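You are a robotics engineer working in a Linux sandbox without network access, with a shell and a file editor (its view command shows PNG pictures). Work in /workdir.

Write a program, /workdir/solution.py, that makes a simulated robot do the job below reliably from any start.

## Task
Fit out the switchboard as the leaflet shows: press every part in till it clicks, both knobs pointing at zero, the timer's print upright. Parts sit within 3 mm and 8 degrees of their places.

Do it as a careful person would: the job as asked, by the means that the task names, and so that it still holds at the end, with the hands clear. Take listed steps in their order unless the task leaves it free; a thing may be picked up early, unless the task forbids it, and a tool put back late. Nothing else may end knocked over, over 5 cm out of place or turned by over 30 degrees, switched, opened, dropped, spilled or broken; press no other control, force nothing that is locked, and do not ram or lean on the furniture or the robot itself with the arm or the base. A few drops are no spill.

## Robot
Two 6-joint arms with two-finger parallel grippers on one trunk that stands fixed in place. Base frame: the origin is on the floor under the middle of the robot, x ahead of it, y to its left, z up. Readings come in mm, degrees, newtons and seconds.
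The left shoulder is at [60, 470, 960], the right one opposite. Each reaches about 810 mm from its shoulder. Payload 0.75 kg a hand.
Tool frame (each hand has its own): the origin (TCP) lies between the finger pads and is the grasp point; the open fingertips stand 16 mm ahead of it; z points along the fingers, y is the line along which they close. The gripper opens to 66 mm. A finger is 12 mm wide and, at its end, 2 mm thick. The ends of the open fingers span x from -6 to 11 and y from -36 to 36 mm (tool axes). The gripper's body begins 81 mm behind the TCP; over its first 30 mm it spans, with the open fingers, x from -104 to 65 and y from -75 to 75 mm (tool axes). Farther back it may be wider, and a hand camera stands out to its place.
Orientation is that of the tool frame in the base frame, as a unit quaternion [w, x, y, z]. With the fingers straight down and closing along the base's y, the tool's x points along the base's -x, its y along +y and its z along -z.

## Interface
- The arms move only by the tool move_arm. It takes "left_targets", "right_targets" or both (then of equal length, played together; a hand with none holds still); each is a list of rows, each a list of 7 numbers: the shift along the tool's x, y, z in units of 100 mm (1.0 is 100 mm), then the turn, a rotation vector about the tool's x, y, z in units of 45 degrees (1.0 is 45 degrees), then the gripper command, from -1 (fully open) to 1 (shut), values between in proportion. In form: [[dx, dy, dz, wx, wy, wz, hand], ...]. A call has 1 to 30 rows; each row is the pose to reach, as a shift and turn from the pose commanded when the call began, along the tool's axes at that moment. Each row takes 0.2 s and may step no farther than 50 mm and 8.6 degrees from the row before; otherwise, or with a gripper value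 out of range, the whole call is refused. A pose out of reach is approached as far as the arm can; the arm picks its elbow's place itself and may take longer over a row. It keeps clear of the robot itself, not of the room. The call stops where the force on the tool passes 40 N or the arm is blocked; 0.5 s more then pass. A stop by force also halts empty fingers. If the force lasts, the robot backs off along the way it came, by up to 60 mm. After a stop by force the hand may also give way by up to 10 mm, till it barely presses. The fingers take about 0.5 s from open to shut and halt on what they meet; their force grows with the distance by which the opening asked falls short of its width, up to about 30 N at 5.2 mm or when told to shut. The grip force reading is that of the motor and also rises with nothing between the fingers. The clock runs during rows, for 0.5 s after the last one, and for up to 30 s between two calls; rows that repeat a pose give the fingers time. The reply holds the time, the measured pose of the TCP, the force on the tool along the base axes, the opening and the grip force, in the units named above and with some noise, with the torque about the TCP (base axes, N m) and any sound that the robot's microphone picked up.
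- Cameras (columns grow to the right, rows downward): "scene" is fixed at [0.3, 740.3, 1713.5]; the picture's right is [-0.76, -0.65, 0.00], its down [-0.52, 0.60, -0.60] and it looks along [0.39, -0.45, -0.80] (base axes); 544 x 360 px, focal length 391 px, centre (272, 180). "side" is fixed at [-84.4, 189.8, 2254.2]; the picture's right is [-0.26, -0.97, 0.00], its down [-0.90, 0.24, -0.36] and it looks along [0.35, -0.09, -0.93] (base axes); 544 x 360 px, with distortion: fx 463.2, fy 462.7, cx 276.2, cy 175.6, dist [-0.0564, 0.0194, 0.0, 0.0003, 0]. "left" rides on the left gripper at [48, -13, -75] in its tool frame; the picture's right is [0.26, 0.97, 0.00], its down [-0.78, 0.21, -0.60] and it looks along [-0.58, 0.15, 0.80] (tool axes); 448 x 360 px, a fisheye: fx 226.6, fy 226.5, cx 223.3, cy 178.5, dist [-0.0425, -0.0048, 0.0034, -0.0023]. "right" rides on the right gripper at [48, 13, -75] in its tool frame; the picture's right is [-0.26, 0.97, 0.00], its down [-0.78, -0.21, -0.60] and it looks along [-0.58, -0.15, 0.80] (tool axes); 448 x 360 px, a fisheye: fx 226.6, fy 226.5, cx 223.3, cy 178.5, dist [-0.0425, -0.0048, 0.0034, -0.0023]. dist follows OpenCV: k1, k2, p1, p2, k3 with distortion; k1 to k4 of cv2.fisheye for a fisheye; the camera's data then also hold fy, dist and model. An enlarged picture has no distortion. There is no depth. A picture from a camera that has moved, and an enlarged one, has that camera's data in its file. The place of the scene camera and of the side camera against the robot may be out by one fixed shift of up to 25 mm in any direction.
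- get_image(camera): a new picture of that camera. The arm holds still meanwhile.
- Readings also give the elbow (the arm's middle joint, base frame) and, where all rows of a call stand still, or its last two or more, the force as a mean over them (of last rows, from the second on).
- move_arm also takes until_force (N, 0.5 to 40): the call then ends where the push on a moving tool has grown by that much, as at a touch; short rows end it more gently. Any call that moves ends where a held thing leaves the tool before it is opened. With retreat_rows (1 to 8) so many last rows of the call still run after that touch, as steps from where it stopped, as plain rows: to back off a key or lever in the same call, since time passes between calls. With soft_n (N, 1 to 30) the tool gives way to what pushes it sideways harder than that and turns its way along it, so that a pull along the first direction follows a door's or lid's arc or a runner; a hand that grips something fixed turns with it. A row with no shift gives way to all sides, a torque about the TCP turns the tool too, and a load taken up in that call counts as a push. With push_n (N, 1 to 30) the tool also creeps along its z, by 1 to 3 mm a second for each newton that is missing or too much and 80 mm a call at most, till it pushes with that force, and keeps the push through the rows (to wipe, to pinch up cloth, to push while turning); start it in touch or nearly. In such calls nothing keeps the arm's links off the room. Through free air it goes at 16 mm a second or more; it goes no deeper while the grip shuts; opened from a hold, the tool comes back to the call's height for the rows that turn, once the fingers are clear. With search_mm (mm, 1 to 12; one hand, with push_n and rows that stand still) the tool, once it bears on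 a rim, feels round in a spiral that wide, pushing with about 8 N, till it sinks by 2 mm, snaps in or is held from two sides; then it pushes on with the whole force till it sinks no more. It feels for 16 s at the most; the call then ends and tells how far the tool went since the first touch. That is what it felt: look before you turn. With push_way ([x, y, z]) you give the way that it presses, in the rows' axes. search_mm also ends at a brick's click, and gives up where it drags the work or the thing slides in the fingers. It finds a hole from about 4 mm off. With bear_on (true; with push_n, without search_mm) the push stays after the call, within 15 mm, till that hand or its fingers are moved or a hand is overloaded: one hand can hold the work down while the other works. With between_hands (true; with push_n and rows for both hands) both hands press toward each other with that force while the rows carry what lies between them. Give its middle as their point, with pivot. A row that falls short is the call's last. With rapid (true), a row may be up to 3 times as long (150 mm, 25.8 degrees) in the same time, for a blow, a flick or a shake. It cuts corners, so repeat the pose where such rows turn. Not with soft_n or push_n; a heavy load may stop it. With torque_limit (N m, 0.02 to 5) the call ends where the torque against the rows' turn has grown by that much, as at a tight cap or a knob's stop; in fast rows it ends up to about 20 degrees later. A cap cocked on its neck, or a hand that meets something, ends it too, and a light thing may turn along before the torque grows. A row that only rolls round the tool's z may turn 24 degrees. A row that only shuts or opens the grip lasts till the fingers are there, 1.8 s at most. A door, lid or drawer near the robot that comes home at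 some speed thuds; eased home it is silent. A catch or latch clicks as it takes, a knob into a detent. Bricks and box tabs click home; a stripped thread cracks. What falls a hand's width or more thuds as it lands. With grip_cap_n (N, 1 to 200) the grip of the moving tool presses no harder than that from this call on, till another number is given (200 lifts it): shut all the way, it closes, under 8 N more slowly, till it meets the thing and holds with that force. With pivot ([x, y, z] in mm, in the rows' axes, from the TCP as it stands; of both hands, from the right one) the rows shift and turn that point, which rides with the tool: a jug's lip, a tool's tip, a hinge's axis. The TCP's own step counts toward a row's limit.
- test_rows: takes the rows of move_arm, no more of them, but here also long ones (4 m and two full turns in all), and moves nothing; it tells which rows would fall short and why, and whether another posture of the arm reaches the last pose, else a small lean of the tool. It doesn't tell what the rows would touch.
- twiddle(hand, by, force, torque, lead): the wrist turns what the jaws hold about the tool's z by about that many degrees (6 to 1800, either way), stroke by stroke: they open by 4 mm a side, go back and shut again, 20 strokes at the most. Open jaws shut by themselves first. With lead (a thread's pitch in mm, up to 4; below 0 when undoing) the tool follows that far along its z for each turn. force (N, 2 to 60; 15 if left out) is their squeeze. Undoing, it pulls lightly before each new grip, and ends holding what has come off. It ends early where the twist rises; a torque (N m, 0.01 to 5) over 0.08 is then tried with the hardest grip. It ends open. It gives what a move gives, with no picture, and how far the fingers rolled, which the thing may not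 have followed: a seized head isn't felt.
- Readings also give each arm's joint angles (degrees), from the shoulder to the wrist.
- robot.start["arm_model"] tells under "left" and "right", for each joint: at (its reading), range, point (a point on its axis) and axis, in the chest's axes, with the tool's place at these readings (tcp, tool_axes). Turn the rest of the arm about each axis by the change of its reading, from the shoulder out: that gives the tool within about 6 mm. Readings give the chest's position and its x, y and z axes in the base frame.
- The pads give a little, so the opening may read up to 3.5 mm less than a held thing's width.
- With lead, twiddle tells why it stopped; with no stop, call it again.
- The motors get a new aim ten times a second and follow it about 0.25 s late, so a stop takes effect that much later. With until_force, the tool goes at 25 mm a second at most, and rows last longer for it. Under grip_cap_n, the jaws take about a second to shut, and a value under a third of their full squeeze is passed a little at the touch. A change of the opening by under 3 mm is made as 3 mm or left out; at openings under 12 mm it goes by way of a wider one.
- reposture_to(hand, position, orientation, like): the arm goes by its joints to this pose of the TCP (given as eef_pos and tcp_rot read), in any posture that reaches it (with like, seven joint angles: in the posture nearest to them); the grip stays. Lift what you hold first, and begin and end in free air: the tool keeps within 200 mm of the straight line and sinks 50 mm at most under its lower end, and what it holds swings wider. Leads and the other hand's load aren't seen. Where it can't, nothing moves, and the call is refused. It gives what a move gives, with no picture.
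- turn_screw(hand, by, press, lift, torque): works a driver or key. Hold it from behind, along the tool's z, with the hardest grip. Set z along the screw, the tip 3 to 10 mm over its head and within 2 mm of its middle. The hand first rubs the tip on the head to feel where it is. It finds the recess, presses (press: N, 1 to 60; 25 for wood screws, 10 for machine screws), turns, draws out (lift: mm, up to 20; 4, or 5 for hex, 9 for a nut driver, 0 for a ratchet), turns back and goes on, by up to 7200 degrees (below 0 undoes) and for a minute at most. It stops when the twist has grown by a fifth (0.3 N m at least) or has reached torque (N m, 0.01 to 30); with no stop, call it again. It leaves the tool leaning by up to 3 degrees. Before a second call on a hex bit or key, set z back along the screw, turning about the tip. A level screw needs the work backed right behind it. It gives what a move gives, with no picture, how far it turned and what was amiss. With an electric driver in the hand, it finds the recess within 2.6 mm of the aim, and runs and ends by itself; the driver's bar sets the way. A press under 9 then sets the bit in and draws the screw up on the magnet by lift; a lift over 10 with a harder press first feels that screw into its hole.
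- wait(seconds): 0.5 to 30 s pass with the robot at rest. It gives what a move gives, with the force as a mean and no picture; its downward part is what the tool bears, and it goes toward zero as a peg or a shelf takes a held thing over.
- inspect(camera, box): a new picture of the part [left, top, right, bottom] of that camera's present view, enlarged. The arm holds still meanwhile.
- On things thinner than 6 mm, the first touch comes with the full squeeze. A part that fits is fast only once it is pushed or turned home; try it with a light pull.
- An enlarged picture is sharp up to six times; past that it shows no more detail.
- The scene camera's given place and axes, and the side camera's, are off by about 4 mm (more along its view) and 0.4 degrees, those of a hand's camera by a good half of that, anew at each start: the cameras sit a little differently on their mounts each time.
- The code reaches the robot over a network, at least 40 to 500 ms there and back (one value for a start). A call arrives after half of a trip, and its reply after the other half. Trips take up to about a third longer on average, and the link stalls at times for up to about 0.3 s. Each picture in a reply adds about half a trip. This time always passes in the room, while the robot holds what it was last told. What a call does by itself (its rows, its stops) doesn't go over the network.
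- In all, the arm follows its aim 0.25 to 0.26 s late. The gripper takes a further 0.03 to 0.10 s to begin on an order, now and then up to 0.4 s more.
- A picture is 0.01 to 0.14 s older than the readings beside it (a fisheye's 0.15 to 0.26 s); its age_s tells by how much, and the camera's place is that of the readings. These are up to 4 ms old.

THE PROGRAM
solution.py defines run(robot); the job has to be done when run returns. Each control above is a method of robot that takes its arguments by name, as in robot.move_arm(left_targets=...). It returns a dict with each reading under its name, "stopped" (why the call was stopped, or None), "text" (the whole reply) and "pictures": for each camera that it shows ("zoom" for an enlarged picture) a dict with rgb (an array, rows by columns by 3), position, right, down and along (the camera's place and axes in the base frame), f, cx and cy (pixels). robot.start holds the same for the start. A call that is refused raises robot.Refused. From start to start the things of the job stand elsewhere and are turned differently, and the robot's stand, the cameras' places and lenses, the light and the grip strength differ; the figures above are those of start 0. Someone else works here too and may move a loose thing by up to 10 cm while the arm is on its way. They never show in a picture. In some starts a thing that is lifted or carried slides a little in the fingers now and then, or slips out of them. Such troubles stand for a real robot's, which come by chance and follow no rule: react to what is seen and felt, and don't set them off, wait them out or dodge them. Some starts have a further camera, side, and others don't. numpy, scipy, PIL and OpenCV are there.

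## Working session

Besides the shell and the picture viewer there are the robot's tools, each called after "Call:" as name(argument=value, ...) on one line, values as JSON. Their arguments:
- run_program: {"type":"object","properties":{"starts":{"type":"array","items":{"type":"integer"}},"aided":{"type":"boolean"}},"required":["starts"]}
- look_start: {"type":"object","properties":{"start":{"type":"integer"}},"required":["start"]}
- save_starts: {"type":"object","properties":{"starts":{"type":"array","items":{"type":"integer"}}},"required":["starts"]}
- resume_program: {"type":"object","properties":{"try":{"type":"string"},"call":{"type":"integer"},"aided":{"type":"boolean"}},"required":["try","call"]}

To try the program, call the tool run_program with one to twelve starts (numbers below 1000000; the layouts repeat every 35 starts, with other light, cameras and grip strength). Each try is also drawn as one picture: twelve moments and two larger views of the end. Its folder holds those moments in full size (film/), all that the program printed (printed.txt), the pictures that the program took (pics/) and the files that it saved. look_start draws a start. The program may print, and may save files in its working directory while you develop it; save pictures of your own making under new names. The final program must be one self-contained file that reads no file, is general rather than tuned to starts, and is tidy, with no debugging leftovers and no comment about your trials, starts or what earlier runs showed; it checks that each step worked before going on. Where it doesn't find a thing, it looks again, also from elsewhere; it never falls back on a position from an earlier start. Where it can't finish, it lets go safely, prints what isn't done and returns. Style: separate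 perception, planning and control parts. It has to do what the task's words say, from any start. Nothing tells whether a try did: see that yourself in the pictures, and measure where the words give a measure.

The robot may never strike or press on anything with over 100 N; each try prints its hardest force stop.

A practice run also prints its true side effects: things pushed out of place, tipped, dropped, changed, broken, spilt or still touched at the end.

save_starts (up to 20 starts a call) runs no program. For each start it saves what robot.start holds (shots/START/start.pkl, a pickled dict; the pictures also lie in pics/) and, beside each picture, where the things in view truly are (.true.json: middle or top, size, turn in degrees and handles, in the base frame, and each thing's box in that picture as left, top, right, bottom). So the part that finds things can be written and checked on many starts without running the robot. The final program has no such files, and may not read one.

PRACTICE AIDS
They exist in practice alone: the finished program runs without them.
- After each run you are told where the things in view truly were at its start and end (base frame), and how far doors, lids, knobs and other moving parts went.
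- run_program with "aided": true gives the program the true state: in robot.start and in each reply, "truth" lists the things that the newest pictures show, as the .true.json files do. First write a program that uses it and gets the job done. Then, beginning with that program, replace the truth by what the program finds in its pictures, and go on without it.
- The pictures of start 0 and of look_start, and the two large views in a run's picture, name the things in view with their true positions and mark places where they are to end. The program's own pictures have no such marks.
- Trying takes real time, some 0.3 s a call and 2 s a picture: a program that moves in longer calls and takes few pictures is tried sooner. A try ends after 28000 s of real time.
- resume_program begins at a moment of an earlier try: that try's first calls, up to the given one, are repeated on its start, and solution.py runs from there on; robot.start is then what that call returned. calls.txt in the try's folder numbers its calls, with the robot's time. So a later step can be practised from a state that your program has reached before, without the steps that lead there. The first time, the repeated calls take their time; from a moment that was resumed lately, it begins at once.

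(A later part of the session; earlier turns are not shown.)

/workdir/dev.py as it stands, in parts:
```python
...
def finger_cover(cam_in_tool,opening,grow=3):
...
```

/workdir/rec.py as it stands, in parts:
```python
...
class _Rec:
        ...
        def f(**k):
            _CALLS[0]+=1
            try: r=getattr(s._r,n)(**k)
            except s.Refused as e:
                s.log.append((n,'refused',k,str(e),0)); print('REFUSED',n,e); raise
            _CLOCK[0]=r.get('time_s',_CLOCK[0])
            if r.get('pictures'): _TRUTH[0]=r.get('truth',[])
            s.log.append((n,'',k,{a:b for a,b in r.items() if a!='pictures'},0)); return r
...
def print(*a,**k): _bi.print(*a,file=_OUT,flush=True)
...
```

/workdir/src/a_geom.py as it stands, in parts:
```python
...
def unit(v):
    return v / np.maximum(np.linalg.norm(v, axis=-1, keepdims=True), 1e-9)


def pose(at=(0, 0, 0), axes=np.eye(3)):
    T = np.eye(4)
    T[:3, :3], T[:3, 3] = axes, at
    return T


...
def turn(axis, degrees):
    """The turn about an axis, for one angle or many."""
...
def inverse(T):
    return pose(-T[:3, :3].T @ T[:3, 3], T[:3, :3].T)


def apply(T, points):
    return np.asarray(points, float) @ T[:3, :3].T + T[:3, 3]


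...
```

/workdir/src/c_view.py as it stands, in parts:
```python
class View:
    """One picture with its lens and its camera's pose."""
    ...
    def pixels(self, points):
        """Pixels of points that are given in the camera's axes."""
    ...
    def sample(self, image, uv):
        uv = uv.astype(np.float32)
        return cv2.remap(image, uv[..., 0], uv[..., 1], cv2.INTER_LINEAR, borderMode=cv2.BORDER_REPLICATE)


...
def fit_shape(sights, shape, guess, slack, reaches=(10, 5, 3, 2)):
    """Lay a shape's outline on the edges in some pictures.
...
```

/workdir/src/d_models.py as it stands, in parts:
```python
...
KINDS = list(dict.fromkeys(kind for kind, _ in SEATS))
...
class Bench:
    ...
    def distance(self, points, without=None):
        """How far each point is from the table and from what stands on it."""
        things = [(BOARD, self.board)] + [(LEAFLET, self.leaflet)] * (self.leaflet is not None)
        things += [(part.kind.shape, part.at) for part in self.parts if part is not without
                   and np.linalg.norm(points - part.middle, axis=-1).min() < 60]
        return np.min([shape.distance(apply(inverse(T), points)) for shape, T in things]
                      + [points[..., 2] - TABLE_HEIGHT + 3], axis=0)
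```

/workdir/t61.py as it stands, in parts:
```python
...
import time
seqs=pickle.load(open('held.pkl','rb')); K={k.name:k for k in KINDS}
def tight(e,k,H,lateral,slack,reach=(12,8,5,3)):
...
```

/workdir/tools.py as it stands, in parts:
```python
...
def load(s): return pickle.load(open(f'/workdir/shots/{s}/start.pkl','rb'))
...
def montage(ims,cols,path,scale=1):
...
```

```bash
cd /workdir && cat > trk.py <<'E'
def edge_directions(view):
    """For each pixel a complex number: its angle is twice that of the edge there, its size near 1 on a clear edge."""
    tone = np.sqrt(view.tone + 0.01)
    slopes = sum(unit * cv2.Sobel(cv2.GaussianBlur(tone, (0, 0), 1.0), -1, *order) / 8 for unit, order in ((1, (1, 0)), (1j, (0, 1))))
    field = (slopes ** 2).mean(2)
    return field / (abs(field) + EPS ** 2)
EPS=0.004
class Likeness:
    def __init__(self, sight, kind, hold):
        view, camera, covered = sight
        self.kind,self.hold=kind,hold
        field = edge_directions(view)
        rows, columns = np.nonzero(abs(field[::3, ::3]) > 0.55)
        uv = 3 * np.c_[columns, rows]
        rays = unit(np.c_[(uv - view.centre) / view.focal, np.ones(len(uv))])
        into = inverse(hold) @ camera
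        middle = apply(inverse(into), kind.middle)
        near = np.linalg.norm(np.cross(rays, middle), axis=1) < kind.radius + 1
        uv, rays = uv[near], rays[near]
        ranges = np.full(len(rays), np.linalg.norm(middle) - kind.radius)
        for _ in range(40):
            left = kind.shape.distance(apply(into, rays * ranges[:, None])) - 0.5
            ranges += np.clip(left, 0, 20)
        points = rays * ranges[:, None]
        keep = (left < 0.1) & ~covered(points)
        self.uv=uv[keep]
        self.points, self.marks = apply(camera, points[keep]), field[uv[keep, 1], uv[keep, 0]]

    def track(self, sight):
        view, camera, _ = sight
        field = edge_directions(view); field=np.dstack([field.real,field.imag]).astype(np.float32)
        centre = self.points.mean(0)
        ray = unit((centre - camera[:3, 3]) * [1, 0, 1]); over = np.cross(ray, [0, 1, 0])
        def slide(s): return pose(centre + s[0] * over + s[1] * ray) @ turn("y", s[2]) @ pose(-centre)
        def scores(steps, blur, every):
            M = np.array([inverse(camera) @ slide(s) for s in steps])
            P = self.points[::every] @ M[:, :3, :3].transpose(0, 2, 1) + M[:, None, :3, 3]
            seen = view.sample(cv2.GaussianBlur(field, (0, 0), blur), view.pixels(P.reshape(-1, 3)).reshape(len(M), -1, 2))
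            m=self.marks[::every]
            return (seen[...,0]@m.real+seen[...,1]@m.imag) / (abs(m) ** 2).sum()
        best = np.zeros(3)
        for spans, counts, blur in (((9, 8, 18), (31, 9, 13), 2.0), ((0.8, 2, 3), (9, 9, 9), 0.5)):
            steps = best + np.array(list(itertools.product(*(np.linspace(-a, a, n) for a, n in zip(spans, counts)))))
            sc = scores(steps, blur, len(self.points) // 300 + 1)
            best = steps[np.argmax(sc - 0.004 * np.linalg.norm(steps * [1, 1, 0.5], axis=1))]
        s0, s1 = scores([np.zeros(3), best], 0.5, 1)
        return slide(best) @ self.hold, s0, s1, best
E
cat > t62.py <<'E'
from dev import *
import time
exec(open('trk.py').read())
seqs=pickle.load(open('held.pkl','rb')); K={k.name:k for k in KINDS}
def sight(e,lat): return View(e['pic']),e['mount'],(finger_cover(e['mount'],e['opening']+1.6,0.0) if lat else finger_cover(e['mount'],e['opening'],1.0))
res=[]; t0=time.time()
for s in seqs:
    if s['run'][:3]<'022': continue
    k=K[s['kind']]; f=s['pics'][0]; H=f['hold']; c=abs(H[1,:3])
    H1=fit_shape([sight(f,1)],k.shape,H,np.r_[2-c,1+.3*c],(12,8,5,3))[0]
    L=Likeness(sight(f,0),k,H1); line=''
    for e in s['pics'][1:]:
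        Hn,s0,s1,b=L.track(sight(e,0)); Hold=inverse(e['tool'])@e['T'][0]; tip=np.array([0,0,k.bottom])
        D='' if e['D'] is None else ' D%.1f>%.1f'%(e['D'],e['D']+(apply(inverse(Hold)@Hn,tip)-tip)[2])
        line+=' | #%d %.2f %.2f (%.1f %.1f %.0f)%s'%(e['n'],s0,s1,*b,D); res.append((k.name,s0,s1,*b))
    if line: print(s['run'].replace('start',''),k.name[:6],s['width'],'#%d n%d'%(f['n'],len(L.points)),line,flush=True)
print(time.time()-t0,len(res))
E
python t62.py > t62.out; tail -1 t62.out; grep -E " (porcel|small|relay)" t62.out | cut -c1-230
```

```text
69.07118844985962 273
022_14 porcel 58 #15 n1461  | #16 0.60 0.60 (-0.2 0.5 0)
022_14 porcel 18 #18 n1127  | #19 0.69 0.69 (0.0 0.0 1) | #20 0.66 0.66 (-0.2 0.0 0) D1.5>1.6 | #21 0.58 0.63 (0.2 1.0 4) D-2.7>-3.8 | #22 0.53 0.60 (0.2 2.0 6) D0.8>-0.1
022_14 porcel 18 #26 n617  | #27 0.57 0.57 (0.0 0.0 1) | #28 0.56 0.56 (-0.2 0.0 -1) D0.0>0.7 | #29 0.56 0.56 (0.0 0.0 0) D0.2>0.5 | #30 0.56 0.57 (0.2 0.0 0) D0.2>0.5 | #31 0.35 0.53 (1.2 -1.0 3) D1.3>1.4 | #32 0.27 0.57 (2.0 -1.
022_14 relay 29 #52 n588  | #53 0.54 0.72 (-1.0 1.5 -4)
022_14 relay 29 #55 n1327  | #56 0.77 0.77 (0.0 -0.5 0) | #57 0.83 0.83 (0.0 0.0 0) D-0.2>0.6 | #58 0.82 0.82 (0.0 0.0 0) D-0.1>0.7 | #59 0.70 0.79 (-0.2 -0.5 -2) D-0.0>1.0 | #60 0.54 0.77 (-0.4 -0.5 -4) D0.2>0.7 | #61 0.26 0.76 (
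022_14 relay 29 #64 n632  | #65 0.76 0.77 (0.2 -0.5 0) | #66 0.73 0.74 (0.2 0.0 1) | #67 0.71 0.71 (0.4 -0.5 2) D0.5>0.3 | #68 0.59 0.64 (0.2 -2.0 6) D1.9>1.4 | #69 0.52 0.72 (1.0 -3.5 6) D0.7>0.9 | #70 0.27 0.71 (2.6 -4.0 11) D0.
022_14 relay 29 #74 n644  | #75 0.72 0.72 (0.0 0.0 0)
022_14 relay 29 #77 n1341  | #78 0.81 0.81 (0.0 0.0 0)
022_14 relay 22 #80 n1261  | #81 0.68 0.68 (0.0 0.0 -1) | #82 0.67 0.67 (0.0 0.0 -1) D-0.9>-0.5 | #83 0.52 0.71 (0.6 0.0 -1) D0.2>0.3 | #84 0.57 0.69 (0.6 0.5 1) D0.9>0.4 | #85 0.58 0.70 (0.2 1.5 -1) D1.1>1.6 | #86 0.52 0.70 (-0.6
022_5 porcel 58 #16 n1047  | #17 0.66 0.65 (-0.4 0.0 -1)
022_5 porcel 58 #19 n1505  | #20 0.56 0.55 (-0.2 0.0 0) | #21 0.58 0.58 (0.0 0.0 0) D-0.0>0.1 | #22 0.57 0.56 (-0.2 0.0 -1) D-2.2>-2.2 | #23 0.57 0.56 (-0.2 0.0 0) D0.2>0.3 | #24 0.56 0.56 (0.0 -1.0 -1) D-1.6>-0.8 | #25 0.55 0.56 
022_5 small  44 #29 n1355  | #30 0.47 0.46 (-0.2 0.5 -3)
022_5 small  14 #32 n942  | #33 0.57 0.56 (-0.2 0.0 -1) | #34 0.59 0.59 (0.0 0.0 0) | #35 0.59 0.59 (0.0 0.0 0) D0.7>0.9 | #36 0.57 0.57 (0.2 0.0 0) D-1.7>-1.4 | #37 0.58 0.58 (0.0 0.0 0) D0.6>0.7 | #38 0.58 0.59 (0.2 0.0 0) D0.4>
022_5 relay 29 #43 n1279  | #44 0.63 0.63 (0.0 0.0 0)
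022_5 relay 29 #46 n1338  | #47 0.77 0.77 (0.0 0.5 0) | #48 0.78 0.78 (0.0 0.0 0) D3.3>3.7 | #49 0.75 0.76 (-0.2 0.5 -1) D0.2>0.1 | #50 0.66 0.74 (-0.2 -0.5 -1) D0.2>1.1 | #51 0.59 0.73 (-0.4 -0.5 -2) D0.1>0.8 | #52 0.49 0.73 (-0.
023_1 porcel 58 #15 n1107  | #16 0.63 0.64 (0.2 -0.5 -1)
023_1 porcel 46 #18 n1436  | #19 0.64 0.65 (0.0 0.5 0) | #20 0.65 0.64 (-0.6 2.0 4) D3.0>-3.3 | #21 0.54 0.59 (-0.8 0.5 1) D4.8>0.1 | #23 0.67 0.69 (0.0 -0.5 -1)
023_1 porcel 58 #153 n1108  | #154 0.65 0.65 (-0.2 0.0 -1)
023_1 porcel 46 #220 n1235  | #221 0.77 0.76 (0.0 1.0 -2)
023_1 porcel 46 #254 n1484  | #255 0.56 0.56 (0.2 0.0 -2)
023_1 porcel 46 #283 n1486  | #284 0.71 0.71 (0.2 0.0 0)
023_1 porcel 46 #314 n1293  | #315 0.72 0.72 (0.0 -0.5 0) | #316 0.67 0.66 (0.2 0.0 -3) D-1.1>0.0
023_1 small  44 #319 n1536  | #320 0.69 0.69 (0.0 0.0 0)
023_1 small  44 #323 n933  | #324 0.91 0.91 (0.0 0.0 0)
023_1 small  32 #326 n1189  | #327 0.82 0.82 (0.0 0.0 0) | #328 0.83 0.83 (0.0 0.0 0) | #329 0.82 0.82 (0.0 0.0 1) D-0.6>-1.1
023_1 relay 29 #335 n672  | #336 0.75 0.76 (0.0 -0.5 -1)
023_1 relay 29 #338 n1203  | #339 0.83 0.83 (0.0 0.0 0) | #340 0.84 0.84 (0.0 0.0 0) D0.6>1.8
023_1 relay 29 #344 n769  | #345 0.81 0.81 (0.0 0.0 0)
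023_1 relay 29 #347 n1238  | #348 0.84 0.84 (0.0 0.0 1) | #349 0.84 0.84 (0.0 0.0 0) D0.7>1.8
023_13 porcel 46 #18 n1443  | #19 0.62 0.63 (0.0 0.0 1) | #20 0.60 0.60 (-0.2 0.0 2) | #21 0.63 0.65 (-0.4 0.5 3) D2.6>-1.8 | #23 0.58 0.66 (-0.2 0.5 8)
023_13 porcel 46 #27 n1233  | #28 0.57 0.58 (0.0 0.5 0) | #29 0.55 0.55 (0.0 0.5 -1) D0.9>0.8
023_13 porcel 46 #32 n1452  | #33 0.63 0.62 (-0.2 0.0 -1)
023_13 porcel 46 #35 n1438  | #36 0.57 0.57 (0.0 0.0 3) | #37 0.54 0.54 (0.0 0.0 2) D-1.2>1.3
023_13 small  32 #43 n1470  | #44 0.52 0.52 (0.0 0.5 1)
023_13 small  32 #46 n1296  | #47 0.76 0.76 (0.0 0.0 0) | #48 0.76 0.76 (0.0 0.0 0) D6.4>0.2 | #49 0.67 0.75 (0.0 1.0 3) D4.7>-1.6 | #51 0.55 0.75 (0.2 0.5 7) D3.8>-1.2
023_13 relay 29 #54 n1333  | #55 0.57 0.58 (0.0 0.0 -1)
023_13 relay 29 #57 n1256  | #58 0.81 0.81 (0.0 0.0 0) | #59 0.83 0.83 (0.0 0.0 0) D-0.5>-0.2
023_13 relay 29 #62 n838  | #63 0.68 0.68 (-0.2 0.0 -2)
023_13 relay 29 #65 n1223  | #66 0.79 0.79 (0.0 0.0 0) | #67 0.80 0.80 (0.0 0.5 0) D-0.5>-0.4
023_14 porcel 46 #16 n1518  | #17 0.59 0.59 (0.0 0.0 0)
023_14 porcel 18 #19 n1076  | #20 0.70 0.70 (0.0 0.0 0) | #21 0.68 0.68 (0.0 0.0 0) D1.7>1.8
023_14 porcel 58 #24 n1061  | #25 0.65 0.65 (0.0 0.0 0)
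023_14 porcel 46 #27 n1359  | #28 0.74 0.74 (-0.4 0.5 3)
023_14 porcel 18 #30 n930  | #31 0.69 0.69 (0.0 0.0 0) | #32 0.65 0.65 (0.0 0.0 -1) D0.8>0.4
023_14 small  40 #36 n982  | #37 0.79 0.80 (0.0 -0.5 -1)
023_14 small  44 #40 n1046  | #41 0.61 0.61 (0.4 -1.0 1)
023_14 small  14 #47 n888  | #48 0.62 0.62 (0.0 0.0 0) | #49 0.64 0.64 (0.0 0.0 0) | #50 0.62 0.62 (0.0 0.0 0) D-1.3>-4.2
023_14 relay 29 #53 n599  | #54 0.78 0.79 (0.0 0.0 -1)
023_14 relay 29 #56 n1276  | #57 0.78 0.78 (0.0 0.0 0) | #58 0.80 0.80 (0.0 -0.5 0) D-0.5>0.5
023_14 relay 44 #61 n823  | #62 0.83 0.90 (-0.4 1.0 -2)
023_14 relay 29 #64 n1253  | #65 0.25 0.73 (0.8 4.0 5) | #66 0.34 0.74 (0.8 4.0 4) D7.0>-1.9 | #67 0.47 0.73 (0.4 3.5 1) D11.6>-0.9 | #68 0.56 0.73 (0.4 2.0 -2) D14.0>1.6
023_14 relay 29 #74 n1222  | #75 0.35 0.81 (-1.8 1.0 -1) | #76 0.35 0.85 (-1.8 1.0 -1) D-0.1>0.1
023_15 porcel 46 #19 n1170  | #20 0.56 0.55 (-0.2 -0.5 0)
023_15 porcel 18 #22 n964  | #23 0.77 0.77 (0.0 0.0 0) | #24 0.75 0.75 (0.0 -0.5 0) D-0.6>-0.4
023_15 porcel 58 #27 n1710  | #28 0.87 0.87 (0.0 -0.5 -1)
023_15 porcel 46 #34 n1479  | #35 0.46 0.55 (-0.4 1.0 6) | #36 0.55 0.55 (0.0 0.0 0) D2.5>0.8 | #38 0.49 0.58 (-0.6 0.5 8) D3.3>1.5
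023_15 small  32 #44 n1200  | #45 0.60 0.61 (0.0 2.0 3)
023_15 small  32 #47 n1535  | #48 0.58 0.57 (-0.2 -0.5 -1) | #49 0.59 0.58 (0.0 -0.5 -1) | #50 0.60 0.59 (0.0 -0.5 -1) | #51 0.57 0.57 (0.0 -0.5 -1) D0.9>1.3
023_15 relay 29 #54 n1347  | #55 0.76 0.76 (0.0 0.0 0) | #56 0.74 0.74 (0.0 0.0 0) D-0.5>-0.4
023_15 relay 29 #59 n1581  | #60 0.54 0.53 (0.0 0.5 0)
023_15 relay 29 #62 n1606  | #63 0.62 0.62 (0.0 0.5 1) | #64 0.64 0.64 (0.0 0.0 0) D0.1>0.2
023_7 porcel 46 #16 n1466  | #17 0.55 0.55 (0.0 0.0 0) | #18 0.56 0.57 (-0.2 0.0 5) D4.5>-1.4 | #19 0.49 0.55 (-0.2 -0.5 -3) D4.4>-1.4 | #20 0.43 0.50 (-0.8 0.5 -1) D5.1>-2.8 | #21 0.43 0.50 (-0.6 0.0 1) D3.8>-3.7
023_7 porcel 58 #24 n1316  | #25 0.60 0.60 (0.0 0.0 0) | #26 0.65 0.65 (0.0 0.5 -2) D0.2>-0.6
023_7 porcel 58 #29 n1539  | #30 0.62 0.62 (0.0 0.0 -1)
023_7 porcel 46 #32 n1158  | #33 0.50 0.51 (-0.0 -0.5 1) | #34 0.49 0.49 (0.0 -0.5 1) D-1.1>-1.2
023_7 small  32 #37 n1212  | #38 0.88 0.88 (0.0 -0.5 0)
023_7 small  32 #45 n999  | #46 0.75 0.75 (0.0 0.5 0)
023_7 small  14 #48 n1045  | #49 0.55 0.54 (-0.2 -0.5 -2) | #50 0.53 0.52 (-0.2 0.0 -1) D-0.6>-0.7
023_7 relay 29 #53 n660  | #54 0.70 0.69 (0.2 0.0 0)
023_7 relay 29 #56 n1325  | #57 0.77 0.77 (0.0 0.0 1) | #58 0.77 0.77 (0.0 0.0 0) D-0.6>-0.4
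023_7 relay 29 #61 n720  | #62 0.59 0.58 (0.2 0.0 0)
023_7 relay 29 #64 n1218  | #65 0.77 0.77 (0.0 0.0 1) | #66 0.78 0.78 (0.0 0.0 1) D0.2>0.1
023_8 porcel 46 #18 n1174  | #19 0.25 0.55 (-3.2 2.0 -2) | #20 0.24 0.52 (-3.2 0.5 -2) D1.2>1.5
023_8 porcel 58 #23 n1032  | #24 0.64 0.63 (0.2 0.0 1)
023_8 porcel 46 #26 n1477  | #27 0.65 0.63 (0.2 0.0 0) | #28 0.65 0.65 (0.0 0.0 1) D-0.3>-0.2
023_8 small  32 #31 n1213  | #32 0.54 0.54 (0.0 0.0 0)
023_8 small  32 #34 n1233  | #35 0.70 0.79 (-0.4 1.5 4) | #36 0.76 0.79 (-0.2 1.5 2) D-1.7>-0.9
023_8 relay 29 #39 n1806  | #40 0.43 0.42 (-0.2 0.0 -1)
023_8 relay 29 #42 n1235  | #43 0.80 0.80 (0.0 0.0 0) | #44 0.82 0.82 (0.0 0.0 0) D0.3>0.1
023_8 relay 29 #47 n637  | #48 0.71 0.71 (0.0 0.0 0)
023_8 relay 29 #50 n1292  | #51 0.78 0.78 (0.0 0.5 1) | #52 0.78 0.78 (0.0 0.0 0) D-0.5>-0.7
```

```bash
cd /workdir && grep -vE " (porcel|small|relay)" t62.out | cut -c1-200
```

```text
022_14 red le 23 #91 n1135  | #92 0.57 0.58 (0.0 0.0 1) | #93 0.56 0.57 (0.0 0.0 1) D-1.9>-1.5 | #94 0.56 0.56 (0.2 0.5 3) D-3.3>-3.3 | #95 0.55 0.54 (0.2 0.0 2) D-1.4>-0.1 | #96 0.57 0.57 (0.0 0.0 0)
022_5 red le 23 #56 n1345  | #57 0.48 0.48 (0.0 0.0 1) | #58 0.46 0.45 (0.2 0.5 2) D-3.5>-3.2 | #59 0.46 0.46 (0.0 0.5 2) D-1.2>-2.2 | #60 0.47 0.47 (0.0 0.0 1) D-0.7>-1.2 | #61 0.37 0.41 (0.4 -2.0 0)
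023_1 timer 45 #352 n1493  | #353 0.87 0.87 (0.0 0.0 0) | #354 0.87 0.87 (0.0 0.0 0) D-3.1>-2.9
023_1 red le 23 #357 n1399  | #358 0.54 0.54 (0.0 0.0 0) | #359 0.47 0.46 (-0.2 0.0 0) D-1.4>-0.6
023_1 yellow 23 #362 n1419  | #363 0.46 0.47 (0.0 0.0 -2)
023_1 yellow 23 #366 n1448  | #367 0.59 0.59 (0.0 0.0 0) | #368 0.58 0.57 (0.0 -0.5 -1) D-2.1>-0.3
023_1 green  23 #371 n1040  | #372 0.65 0.65 (0.0 0.0 0) | #373 0.62 0.62 (0.0 0.0 0) D-1.0>-0.9
023_1 knob 28 #379 n839  | #380 0.77 0.77 (0.0 0.0 -1) | #381 0.77 0.77 (0.0 0.0 0) | #382 0.77 0.77 (0.0 0.0 0) D-1.0>-0.8
023_1 knob 28 #385 n673  | #386 0.69 0.69 (0.0 0.0 0)
023_1 knob 28 #388 n1205  | #389 0.69 0.69 (0.0 0.0 0) | #390 0.67 0.67 (0.0 0.0 -1) | #391 0.63 0.63 (0.0 0.0 -1) D-1.1>-1.0
023_13 timer 45 #70 n1180  | #71 0.62 0.62 (0.0 0.0 0)
023_13 timer 45 #76 n1163  | #77 0.60 0.60 (0.2 -0.5 0)
023_13 timer 45 #82 n427  | #83 0.57 0.59 (0.0 -1.0 -1) | #84 0.55 0.58 (0.0 -1.0 0) D-3.0>-3.2
023_13 red le 23 #87 n1344  | #88 0.44 0.44 (0.0 -0.5 0) | #89 0.43 0.43 (0.0 0.0 0) D-0.4>0.6
023_13 yellow 23 #95 n1553  | #96 0.40 0.39 (0.2 -0.5 2) | #97 0.40 0.39 (-0.2 0.0 -1) | #98 0.40 0.39 (-0.2 0.0 -1) | #99 0.39 0.38 (-0.2 0.0 -1) D-3.7>-3.6
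023_13 green  23 #102 n1418  | #103 0.50 0.49 (-0.2 0.0 -1) | #104 0.47 0.48 (0.2 0.0 3) D-0.2>-0.4
023_13 knob 28 #110 n1239  | #111 0.58 0.58 (0.0 0.0 0) | #112 0.60 0.60 (0.0 0.0 0) D-0.6>-0.3
023_13 knob 28 #115 n1297  | #116 0.53 0.53 (0.0 0.0 0) | #117 0.47 0.47 (0.0 0.0 0) D-1.4>-1.1
023_14 timer 45 #79 n1499  | #80 0.84 0.82 (-0.2 0.0 0) | #81 0.84 0.84 (0.0 0.0 0) D-2.0>-1.7
023_14 red le 23 #84 n1136  | #85 0.59 0.60 (0.0 0.5 2) | #86 0.58 0.58 (0.2 0.5 3) D-2.6>-1.5
023_14 yellow 23 #92 n1279  | #93 0.58 0.58 (0.0 -0.5 -1) | #94 0.58 0.58 (0.0 0.0 0) D-1.2>-1.0
023_14 green  23 #100 n1228  | #101 0.73 0.74 (0.0 0.5 -1) | #102 0.77 0.78 (0.0 0.5 1) D-2.2>-1.5
023_14 knob 28 #108 n951  | #109 0.54 0.58 (-0.2 1.5 -2) | #110 0.52 0.57 (-0.2 1.5 -2) D1.7>0.7
023_14 knob 28 #113 n940  | #114 0.69 0.68 (0.0 0.5 0) | #115 0.67 0.67 (0.0 0.0 0) D-0.7>-0.7
023_15 timer 45 #67 n505  | #68 0.62 0.63 (-0.2 -0.5 -1) | #69 0.60 0.60 (0.2 -0.5 1) D-2.1>-1.5
023_15 red le 23 #72 n1083  | #73 0.59 0.59 (0.0 0.0 0) | #74 0.60 0.60 (0.0 0.5 0) D-2.0>-1.0
023_15 yellow 23 #82 n1682  | #83 0.40 0.39 (-0.2 0.5 -2) | #84 0.38 0.38 (-0.2 0.0 -2) D-2.9>-2.2
023_15 green  23 #87 n1238  | #88 0.44 0.44 (0.2 -0.5 2) | #89 0.44 0.43 (0.0 0.0 -2) D-3.5>-4.1
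023_15 knob 28 #92 n1589  | #93 0.45 0.44 (-0.2 0.0 -2) | #94 0.48 0.48 (0.0 0.0 -1) D-1.9>-1.9
023_15 knob 28 #97 n1341  | #98 0.43 0.44 (0.0 0.0 2) | #99 0.41 0.42 (0.2 0.0 2) D-1.3>-0.8
023_7 timer 45 #69 n564  | #70 0.56 0.57 (-0.4 -1.0 -2) | #71 0.54 0.54 (-0.2 -1.0 0) D-1.8>-1.9
023_7 red le 23 #74 n1279  | #75 0.67 0.67 (0.0 0.0 0) | #76 0.65 0.65 (0.0 0.0 -1) D-1.7>-1.6
023_7 yellow 23 #79 n1412  | #80 0.51 0.51 (0.0 0.5 1) | #81 0.50 0.49 (-0.2 1.5 1) D1.2>0.5
023_7 green  23 #84 n1078  | #85 0.60 0.60 (0.0 0.0 0) | #86 0.61 0.61 (0.0 0.0 0) | #87 0.59 0.59 (0.0 0.0 0) D-1.6>-1.5
023_7 knob 28 #90 n1559  | #91 0.47 0.45 (0.0 0.5 1) | #92 0.48 0.47 (0.0 0.5 1) D-0.4>-1.4
023_7 knob 28 #95 n1319  | #96 0.43 0.42 (0.4 0.0 2) | #97 0.45 0.45 (0.2 -0.5 1) D-0.7>-0.5
023_8 timer 45 #55 n1344  | #56 0.81 0.81 (0.0 0.0 0) | #57 0.80 0.80 (0.0 0.0 0) D-2.6>-2.4
023_8 red le 23 #60 n1154  | #61 0.59 0.58 (0.0 0.0 1) | #62 0.59 0.57 (0.2 -0.5 2) D-2.0>-1.7
023_8 yellow 23 #65 n1254  | #66 0.52 0.53 (0.2 -0.5 1) | #67 0.54 0.54 (0.2 0.0 2) | #68 0.53 0.53 (0.2 0.0 2) D0.7>0.9
023_8 green  23 #71 n1203  | #72 0.51 0.50 (-0.2 0.5 -1) | #73 0.47 0.47 (0.0 0.0 0) D-2.2>-2.0
023_8 knob 28 #77 n1009  | #78 0.73 0.73 (0.0 0.0 0) | #79 0.72 0.72 (0.0 0.0 0) D0.8>-2.4
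023_8 knob 28 #82 n913  | #83 0.80 0.80 (0.0 0.0 0) | #84 0.78 0.78 (0.0 0.0 0) D-0.9>-0.4
69.07118844985962 273
```

```bash
cd /workdir && cat > t63.py <<'E'
from dev import *
import time
exec(open('trk.py').read())
seqs=pickle.load(open('held.pkl','rb')); K={k.name:k for k in KINDS}
def sight(e,lat): return View(e['pic']),e['mount'],(finger_cover(e['mount'],e['opening']+1.6,0.0) if lat else finger_cover(e['mount'],e['opening'],1.0))
EPS=float(sys.argv[1]); lat=int(sys.argv[2]); res=[]; big=[]
for s in seqs:
    if s['run'][:3]<'021': continue
    k=K[s['kind']]; f=s['pics'][0]; H=f['hold']; c=abs(H[1,:3])
    H1=fit_shape([sight(f,1)],k.shape,H,np.r_[2-c,1+.3*c],(12,8,5,3))[0]
    L=Likeness(sight(f,lat),k,H1)
    for e in s['pics'][1:]:
        Hn,s0,s1,b=L.track(sight(e,0)); res.append((s1-s0,s1,len(L.points),*b))
        if s1-s0>.03: big.append('%s %s#%d %.2f %.2f (%.1f %.1f %.0f)'%(s['run'].replace('start',''),k.name[:4],e['n'],s0,s1,*b))
        if e['D'] is not None: break
R=np.array(res); q=R[R[:,0]<=.03]
print('EPS',EPS,lat,'n',len(R),'rms of quiet',np.sqrt((q[:,3:]**2).mean(0)),'score pct',np.percentile(R[:,1],(0,2,10,50)),'min n',R[:,2].min()); print('\n'.join(big))
E
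(python t63.py 0.004 1 > o1; python t63.py 0.009 0 > o2) & (python t63.py 0.009 1 > o3; python t63.py 0.016 1 > o4); wait; cat o1 o2 o3 o4
```

```text
EPS 0.004 1 n 215 rms of quiet [0.14 0.36 0.99] score pct [0.39 0.41 0.48 0.63] min n 437.0
022_14 rela#53 0.56 0.73 (-1.2 1.5 -4)
023_14 rela#62 0.83 0.90 (-0.4 1.0 -2)
023_14 rela#65 0.28 0.71 (0.8 4.0 6)
023_14 rela#66 0.35 0.73 (0.8 4.0 4)
023_14 rela#75 0.35 0.80 (-1.8 1.5 -1)
023_14 rela#76 0.36 0.84 (-1.8 1.5 -1)
023_14 knob#109 0.53 0.57 (-0.2 1.0 -2)
023_14 knob#110 0.51 0.56 (-0.2 1.0 -2)
023_15 porc#35 0.47 0.54 (-0.6 0.0 5)
023_8 porc#19 0.25 0.54 (-2.8 1.0 0)
023_8 porc#20 0.25 0.51 (-3.2 1.0 0)
023_8 smal#35 0.69 0.76 (-0.2 1.0 2)
023_8 smal#36 0.74 0.78 (-0.2 0.5 2)
EPS 0.009 0 n 215 rms of quiet [0.12 0.4  0.88] score pct [0.39 0.48 0.56 0.7 ] min n 317.0
022_14 rela#53 0.51 0.73 (-1.0 1.5 -4)
023_13 porc#21 0.63 0.68 (-0.2 0.0 4)
023_14 rela#62 0.84 0.94 (-0.4 1.0 -2)
023_14 rela#65 0.19 0.72 (0.8 4.0 6)
023_14 rela#66 0.28 0.73 (0.8 4.0 5)
023_14 rela#75 0.31 0.80 (-1.8 1.0 -1)
023_14 rela#76 0.31 0.85 (-1.8 1.0 -1)
023_14 knob#109 0.64 0.69 (-0.2 1.0 -2)
023_14 knob#110 0.60 0.66 (-0.2 1.0 -2)
023_15 porc#35 0.42 0.56 (-0.6 1.0 5)
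023_15 porc#36 0.53 0.58 (-0.6 1.0 6)
023_7 porc#18 0.56 0.60 (-0.4 -0.5 6)
023_8 porc#19 0.21 0.51 (-2.8 2.0 0)
023_8 porc#20 0.21 0.48 (-3.0 1.5 0)
023_8 smal#35 0.70 0.83 (-0.4 1.0 4)
023_8 smal#36 0.77 0.84 (-0.4 1.0 4)
EPS 0.009 1 n 215 rms of quiet [0.11 0.34 0.79] score pct [0.4  0.49 0.57 0.71] min n 335.0
022_14 rela#53 0.53 0.73 (-1.0 1.5 -4)
023_13 porc#21 0.62 0.66 (-0.4 1.0 4)
023_14 rela#62 0.84 0.94 (-0.4 1.0 -2)
023_14 rela#65 0.21 0.71 (0.8 3.5 6)
023_14 rela#66 0.29 0.72 (0.8 3.5 4)
023_14 rela#75 0.31 0.79 (-1.8 1.0 -1)
023_14 rela#76 0.31 0.84 (-1.8 1.0 -1)
023_14 knob#109 0.63 0.68 (-0.2 1.0 -2)
023_14 knob#110 0.59 0.65 (-0.2 1.0 -2)
023_15 porc#35 0.44 0.57 (-0.4 0.5 4)
023_15 porc#36 0.54 0.58 (-0.6 1.0 6)
023_8 porc#19 0.22 0.50 (-2.8 1.0 -2)
023_8 porc#20 0.22 0.47 (-3.0 1.0 0)
023_8 smal#35 0.69 0.82 (-0.4 1.5 4)
023_8 smal#36 0.76 0.83 (-0.4 1.5 4)
EPS 0.016 1 n 215 rms of quiet [0.12 0.3  0.86] score pct [0.34 0.47 0.54 0.71] min n 205.0
022_14 rela#53 0.48 0.71 (-1.2 2.0 -4)
022_14 red #93 0.60 0.64 (0.0 1.0 3)
023_1 red #359 0.63 0.67 (-0.2 0.5 0)
023_13 porc#21 0.60 0.65 (-0.4 1.0 4)
023_14 rela#62 0.78 0.91 (-0.6 1.0 -4)
023_14 rela#65 0.14 0.69 (0.6 3.5 6)
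023_14 rela#66 0.23 0.70 (0.6 4.0 6)
023_14 rela#75 0.29 0.78 (-1.8 1.0 -1)
023_14 rela#76 0.29 0.80 (-1.6 0.5 -1)
023_14 knob#109 0.63 0.68 (-0.2 0.5 -2)
023_14 knob#110 0.57 0.64 (-0.2 1.0 -3)
023_15 porc#35 0.37 0.54 (-0.8 1.0 6)
023_15 porc#36 0.49 0.52 (-0.8 1.0 6)
023_15 time#68 0.59 0.62 (-0.6 0.0 -2)
023_7 porc#18 0.54 0.58 (-0.8 1.5 5)
023_8 porc#19 0.18 0.47 (-2.8 1.5 -1)
023_8 porc#20 0.18 0.42 (-3.2 1.0 -2)
023_8 smal#35 0.66 0.83 (-0.4 1.0 3)
023_8 smal#36 0.73 0.84 (-0.4 1.0 4)
```

```bash
cd /workdir && cat > t64.py <<'E'
from dev import *
exec(open('trk.py').read()); EPS=.009
seqs=pickle.load(open('held.pkl','rb')); K={k.name:k for k in KINDS}
def sight(e,lat): return View(e['pic']),e['mount'],(finger_cover(e['mount'],e['opening']+1.6,0.0) if lat else finger_cover(e['mount'],e['opening'],1.0))
ims=[]
for run,n in (('023_start15',35),('023_start13',21),('023_start8',35)):
  for s in seqs:
    if s['run']==run and any(e['n']==n for e in s['pics']):
        k=K[s['kind']]; f=s['pics'][0]; e=[e for e in s['pics'] if e['n']==n][0]
        L=Likeness(sight(f,1),k,f['hold']); v0=View(f['pic']); v1=View(e['pic'])
        sc=v0.focal[0]/v1.focal[0]; M=np.array([[sc,0,v0.centre[0]-sc*v1.centre[0]],[0,sc,v0.centre[1]-sc*v1.centre[1]]])
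        w=cv2.warpAffine(v1.rgb,M,v0.rgb.shape[1::-1],flags=cv2.INTER_CUBIC)
        a=v0.rgb.copy(); b=w.copy()
        for u in L.uv: b[u[1],u[0]]=(255,0,0)
        ims+=[cv2.resize(x[120:340,70:390],None,fx=2,fy=2,interpolation=cv2.INTER_CUBIC) for x in (a,w,b)]
montage(ims,3,'v/a.png',1)
E
python t64.py
```

```text
(no output)
```

View /workdir/v/a.png

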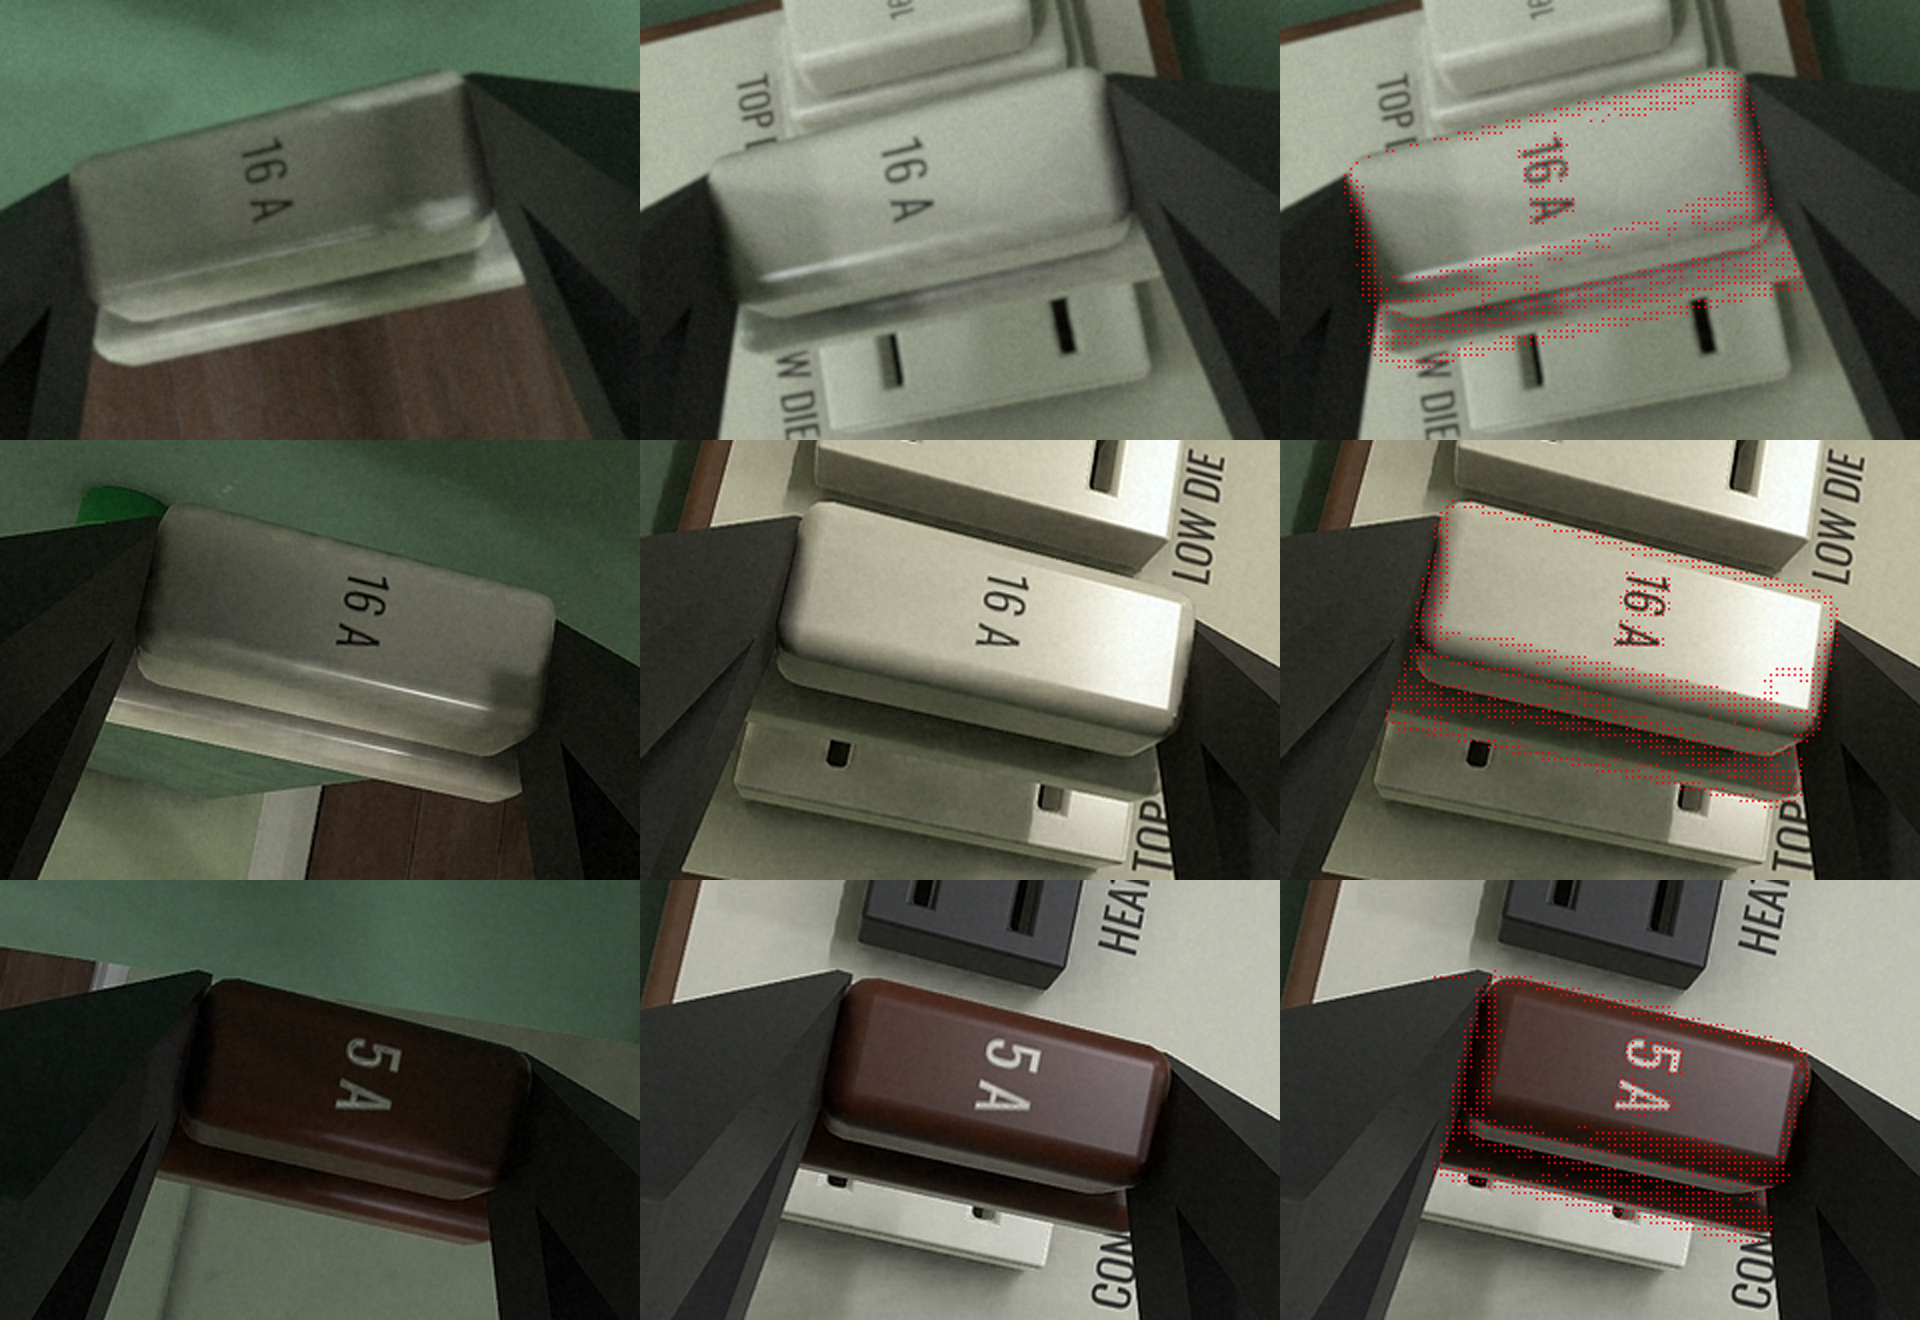

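```bash
cd /workdir && grep -B12 -A8 "TROUBLE the part isn't held" runs/023_start13/out.txt runs/023_start14/out.txt | cut -c19-170; grep -B6 -A3 "didn't shut" runs/023_start7/out.txt runs/023_start15/out.txt | cut -c19-170;  grep -B4 -A3 "isn't where" runs/023_start13/out.txt | cut -c1-170
```

```text
ut.txt-    push 10 [-0.2  0.   4.8] [ 0.1 -1.9 14.7]
ut.txt-    push 15 [-0.  -0.   3.8] [ 1.8 -0.6 19. ]
ut.txt-    push 19 [-0.  -0.2  3.2] [ 0.4 -1.1 23.5]
ut.txt-      heard snap
ut.txt-    push 23 [-0.1 -0.2 -0.4] [ 1.4 -1.2 26.5]
ut.txt-    board 0.52 [-0.8 -0.4 -0.5 -0.   0.1  0. ]
ut.txt-[68 c526]    seat 0.84 [ 0.  -0.   0.1  0.1  0.2 -0.2]
ut.txt-== timer right stops 1   cost 4.8 width 45 z [-0.  1. -0.] t=831
ut.txt-[69 c528]    see 0.89 [-0.4  0.4 -3.2] 0.6 err [ 4.1 -5.1 -2.5] tilt 89/90
ut.txt-    at pick [1.  0.2 0. ] [2.4 1.7 4.3]
ut.txt-[70 c538]    held 44.2 0.76 [-0.   0.   0.3 -0.4 -0.1 -0. ]
ut.txt-[71 c540]    held 44.2 0.25 [-0.2  0.8 -1.7  0.5 -0.5 -1. ]
ut.txt:  TROUBLE the part isn't held as it should be c540
ut.txt-    put [-0.3  0.2 -2.5] [-6.4 -2.1  3.1]
ut.txt-    put [ 1.6  0.6 -2.8] [-5.7 -1.6  7.5]
ut.txt-    put [ 1.9  0.6 -2.9] [-5.3 -2.3 13.3]
ut.txt-[72 c554]  study timer right [ 394.1 -397.4  762.4] 0.75 err [ 3.1 -5.4 -2.3] tilt 90/90 False
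ut.txt-[73 c556]  study timer right [ 393.1 -397.4  762.8] 0.80 err [ 5. -6. -1.] tilt 89/90 True
ut.txt-[74 c558]  study red lens right [ 380.1 -525.8  749.6] 0.85 err [ 2.3 -7.3 -5.5] tilt 0/0 True
ut.txt-== timer right stops 1   cost 4.9 width 45 z [-0.  1. -0.] t=888
ut.txt-[75 c560]    see 0.88 [-0.9  0.7 -3.3] 0.6 err [ 4.1 -5.3 -2.5] tilt 89/90

ut.txt-    rub 1.8 -1.7 3.9 [ 0.9  6.7 12.2] [-4.8 -4.5  3. ]
ut.txt-    rub 2.5 -1.3 4.0 [ 0.3  1.  13.4] [-4.1  8.2  6.8]
ut.txt-    rub 3.1 -0.5 2.8 [ 1.2  7.9 11.3] [-14.   -2.1   1.6]
ut.txt-    rub 3.8 0.3 4.0 [ 1.8  5.2 12. ] [-20.5   8.9   5.3]
ut.txt-    rub 4.4 1.1 1.3 [ 2.9  9.4 10.6] [-18.3  -0.1   4.5]
ut.txt-  TROUBLE something is in the way c544
ut.txt-    put [ 1.3 -1.1 13.4] [-1.2 -6.9 31.3]
ut.txt-[69 c559]  study relay right [ 398.4 -524.   762.1] 0.71 err [-5.  -3.9 -0.9] tilt 90/91 True
ut.txt-== relay right stops 0   cost 2.3 width 29 z [-0.   0.8 -0.6] t=920
ut.txt-[70 c561]    see 0.78 [-0.4  0.5 -1.6] 0.4 err [-5.4 -3.4 -1.1] tilt 90/91
ut.txt-    at pick [ 0.4 -0.2 -0.3] [-4.4  1.8  4.5]
ut.txt-[71 c571]    held 27.8 0.40 [ 0.2  8.3  1.4 -6.2  0.3  0.6]
ut.txt:  TROUBLE the part isn't held as it should be c571
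ut.txt-    put [ 3.6 -2.8 11.1] [-1.  -1.6 32.1]
ut.txt-[72 c586]  study relay right [ 386.  -544.6  751.6] 0.64 err [-4.1 -4.  -0.2] tilt 90/91 True
ut.txt-== relay right stops 0   cost 5.3 width 29 z [-0.   0.8 -0.6] t=953
ut.txt-[73 c588]    see 0.89 [-0.1  1.1 -0.6] 0.3 err [-4.2 -3.  -0.1] tilt 90/91
ut.txt-    at pick [-0.4 -0.5 -0.9] [-1.6  3.   2.3]
ut.txt-[74 c600]    held 27.8 0.91 [ 0.1  0.1 -0.2 -1.1 -0.1 -0.3]
ut.txt-[75 c602]    held 27.8 0.74 [ 0.3  1.2 -0.6 -0.8  0.   0.3]
ut.txt-[76 c606]    held 27.8 0.78 [ 0.5 -0.2 -0.2 -0.2 -0.3 -0.2]
t.txt-    put [-1.4  0.4 -0. ] [-5.2  4.   8.9]
t.txt-    put [-0.9 -0.2 -0.3] [-1.9  1.5 12.8]
t.txt-== small fuse right stops 0   cost 2.6 width 32 z [-0.   0.8 -0.7] t=564
t.txt-[39 c331]    see 0.86 [ 0.7  0.  -0.8] 0.4 err [ 3.2  2.5 -0.8] tilt 89/90
t.txt-    at pick [ 0.5  0.6 -0.1] [0.3 1.6 1.5]
t.txt-    width 0.0 32
t.txt:  TROUBLE the fingers didn't shut on the part c341
t.txt-[40 c345]  study green lens left [451.5 186.9 749.7] 0.79 err [ 3.1  0.9 -1.7] tilt 0/0 True
t.txt-[41 c347]  study small fuse left [373.2 161.5 750.1] 0.03 err [ -25.7 -121.9   -0.1] tilt 100/90 True
t.txt-[42 c349]  study yellow lens left [306.2 200.3 749.7] 0.83 err [ 2.7  0.4 -1.4] tilt 0/0 True

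ut.txt-    put [-0.9  1.2 -2.6] [-4.2  4.7  8.6]
ut.txt-    put [-0.4  0.7 -2.5] [-4.9  3.5  9.7]
ut.txt-== porcelain fuse right stops 0   cost 2.9 width 46 z [-0.   0.8 -0.7] t=383
ut.txt-[29 c200]    see 0.88 [-2.  -0.8 -1. ] 0.6 err [-5.8 -0.1 -1. ] tilt 90/90
ut.txt-    at pick [0.5 0.3 0.1] [ -4.4 -10.8   4.8]
ut.txt-    width 56.8 46
ut.txt:  TROUBLE the fingers didn't shut on the part c210
ut.txt-[30 c215]  study green lens left [338.7  90.  749.8] 0.78 err [-4.8 -1.2 -4.4] tilt 0/0 True
ut.txt-[31 c217]  study small fuse left [436.4  76.4 750.2] 0.77 err [-3.1 -0.9 -3.3] tilt 90/90 True
ut.txt-[32 c219]  study porcelain fuse left [383.2 148.9 752.1] 0.72 err [-4.1 -0.3 -3.8] tilt 90/90 True
    board 0.55 [-1.9 -0.  -0.5  0.1  0.  -0.1]
[38 c270]    seat 0.70 [ 0.1 -0.5  0.8  1.1  1.2  0.2]
== small fuse right stops 1   cost 5.1 width 44 z [-0.   1.   0.3] t=469
[39 c272]    see 0.14 [-32.  -17.8  -0.7] 0.7 err [-62.5 -78.4  -0.7] tilt 89/90
  TROUBLE the part isn't where it was c272
[40 c275]  study small fuse right [ 285.5 -110.7  750.1] 0.17 err [-59.9 -44.6  11.2] tilt 0/90 True
[41 c291]  study small fuse right [314.1 -54.4 754. ] 0.83 err [ 4.8 -1.7 -3.2] tilt 90/90 True
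== small fuse right stops 1   cost 5.0 width 32 z [-0.  1. -0.] t=508
--
    put [-0.6  1.2 -3.8] [-6.7  1.8  4.8]
    put [-0.2  1.1 -3.8] [-7.9  1.3  9.5]
== timer right stops 0   cost 1.7 width 45 z [-0.   0.7 -0.7] t=928
[78 c586]    see 0.29 [-0.8 -2.1 -2.7] 1.1 err [  0.3 -10.1  -2.4] tilt 90/90
  TROUBLE the part isn't where it was c586
[79 c589]  study timer right [ 481.9 -573.9  762.4] 0.74 err [ 2.7 -7.  -3.2] tilt 89/90 True
[80 c591]  study red lens right [ 379.3 -525.3  749.6] 0.85 err [ 1.6 -7.1 -5.7] tilt 0/0 True
== timer right stops 0   cost 1.7 width 45 z [-0.   0.8 -0.7] t=937
```

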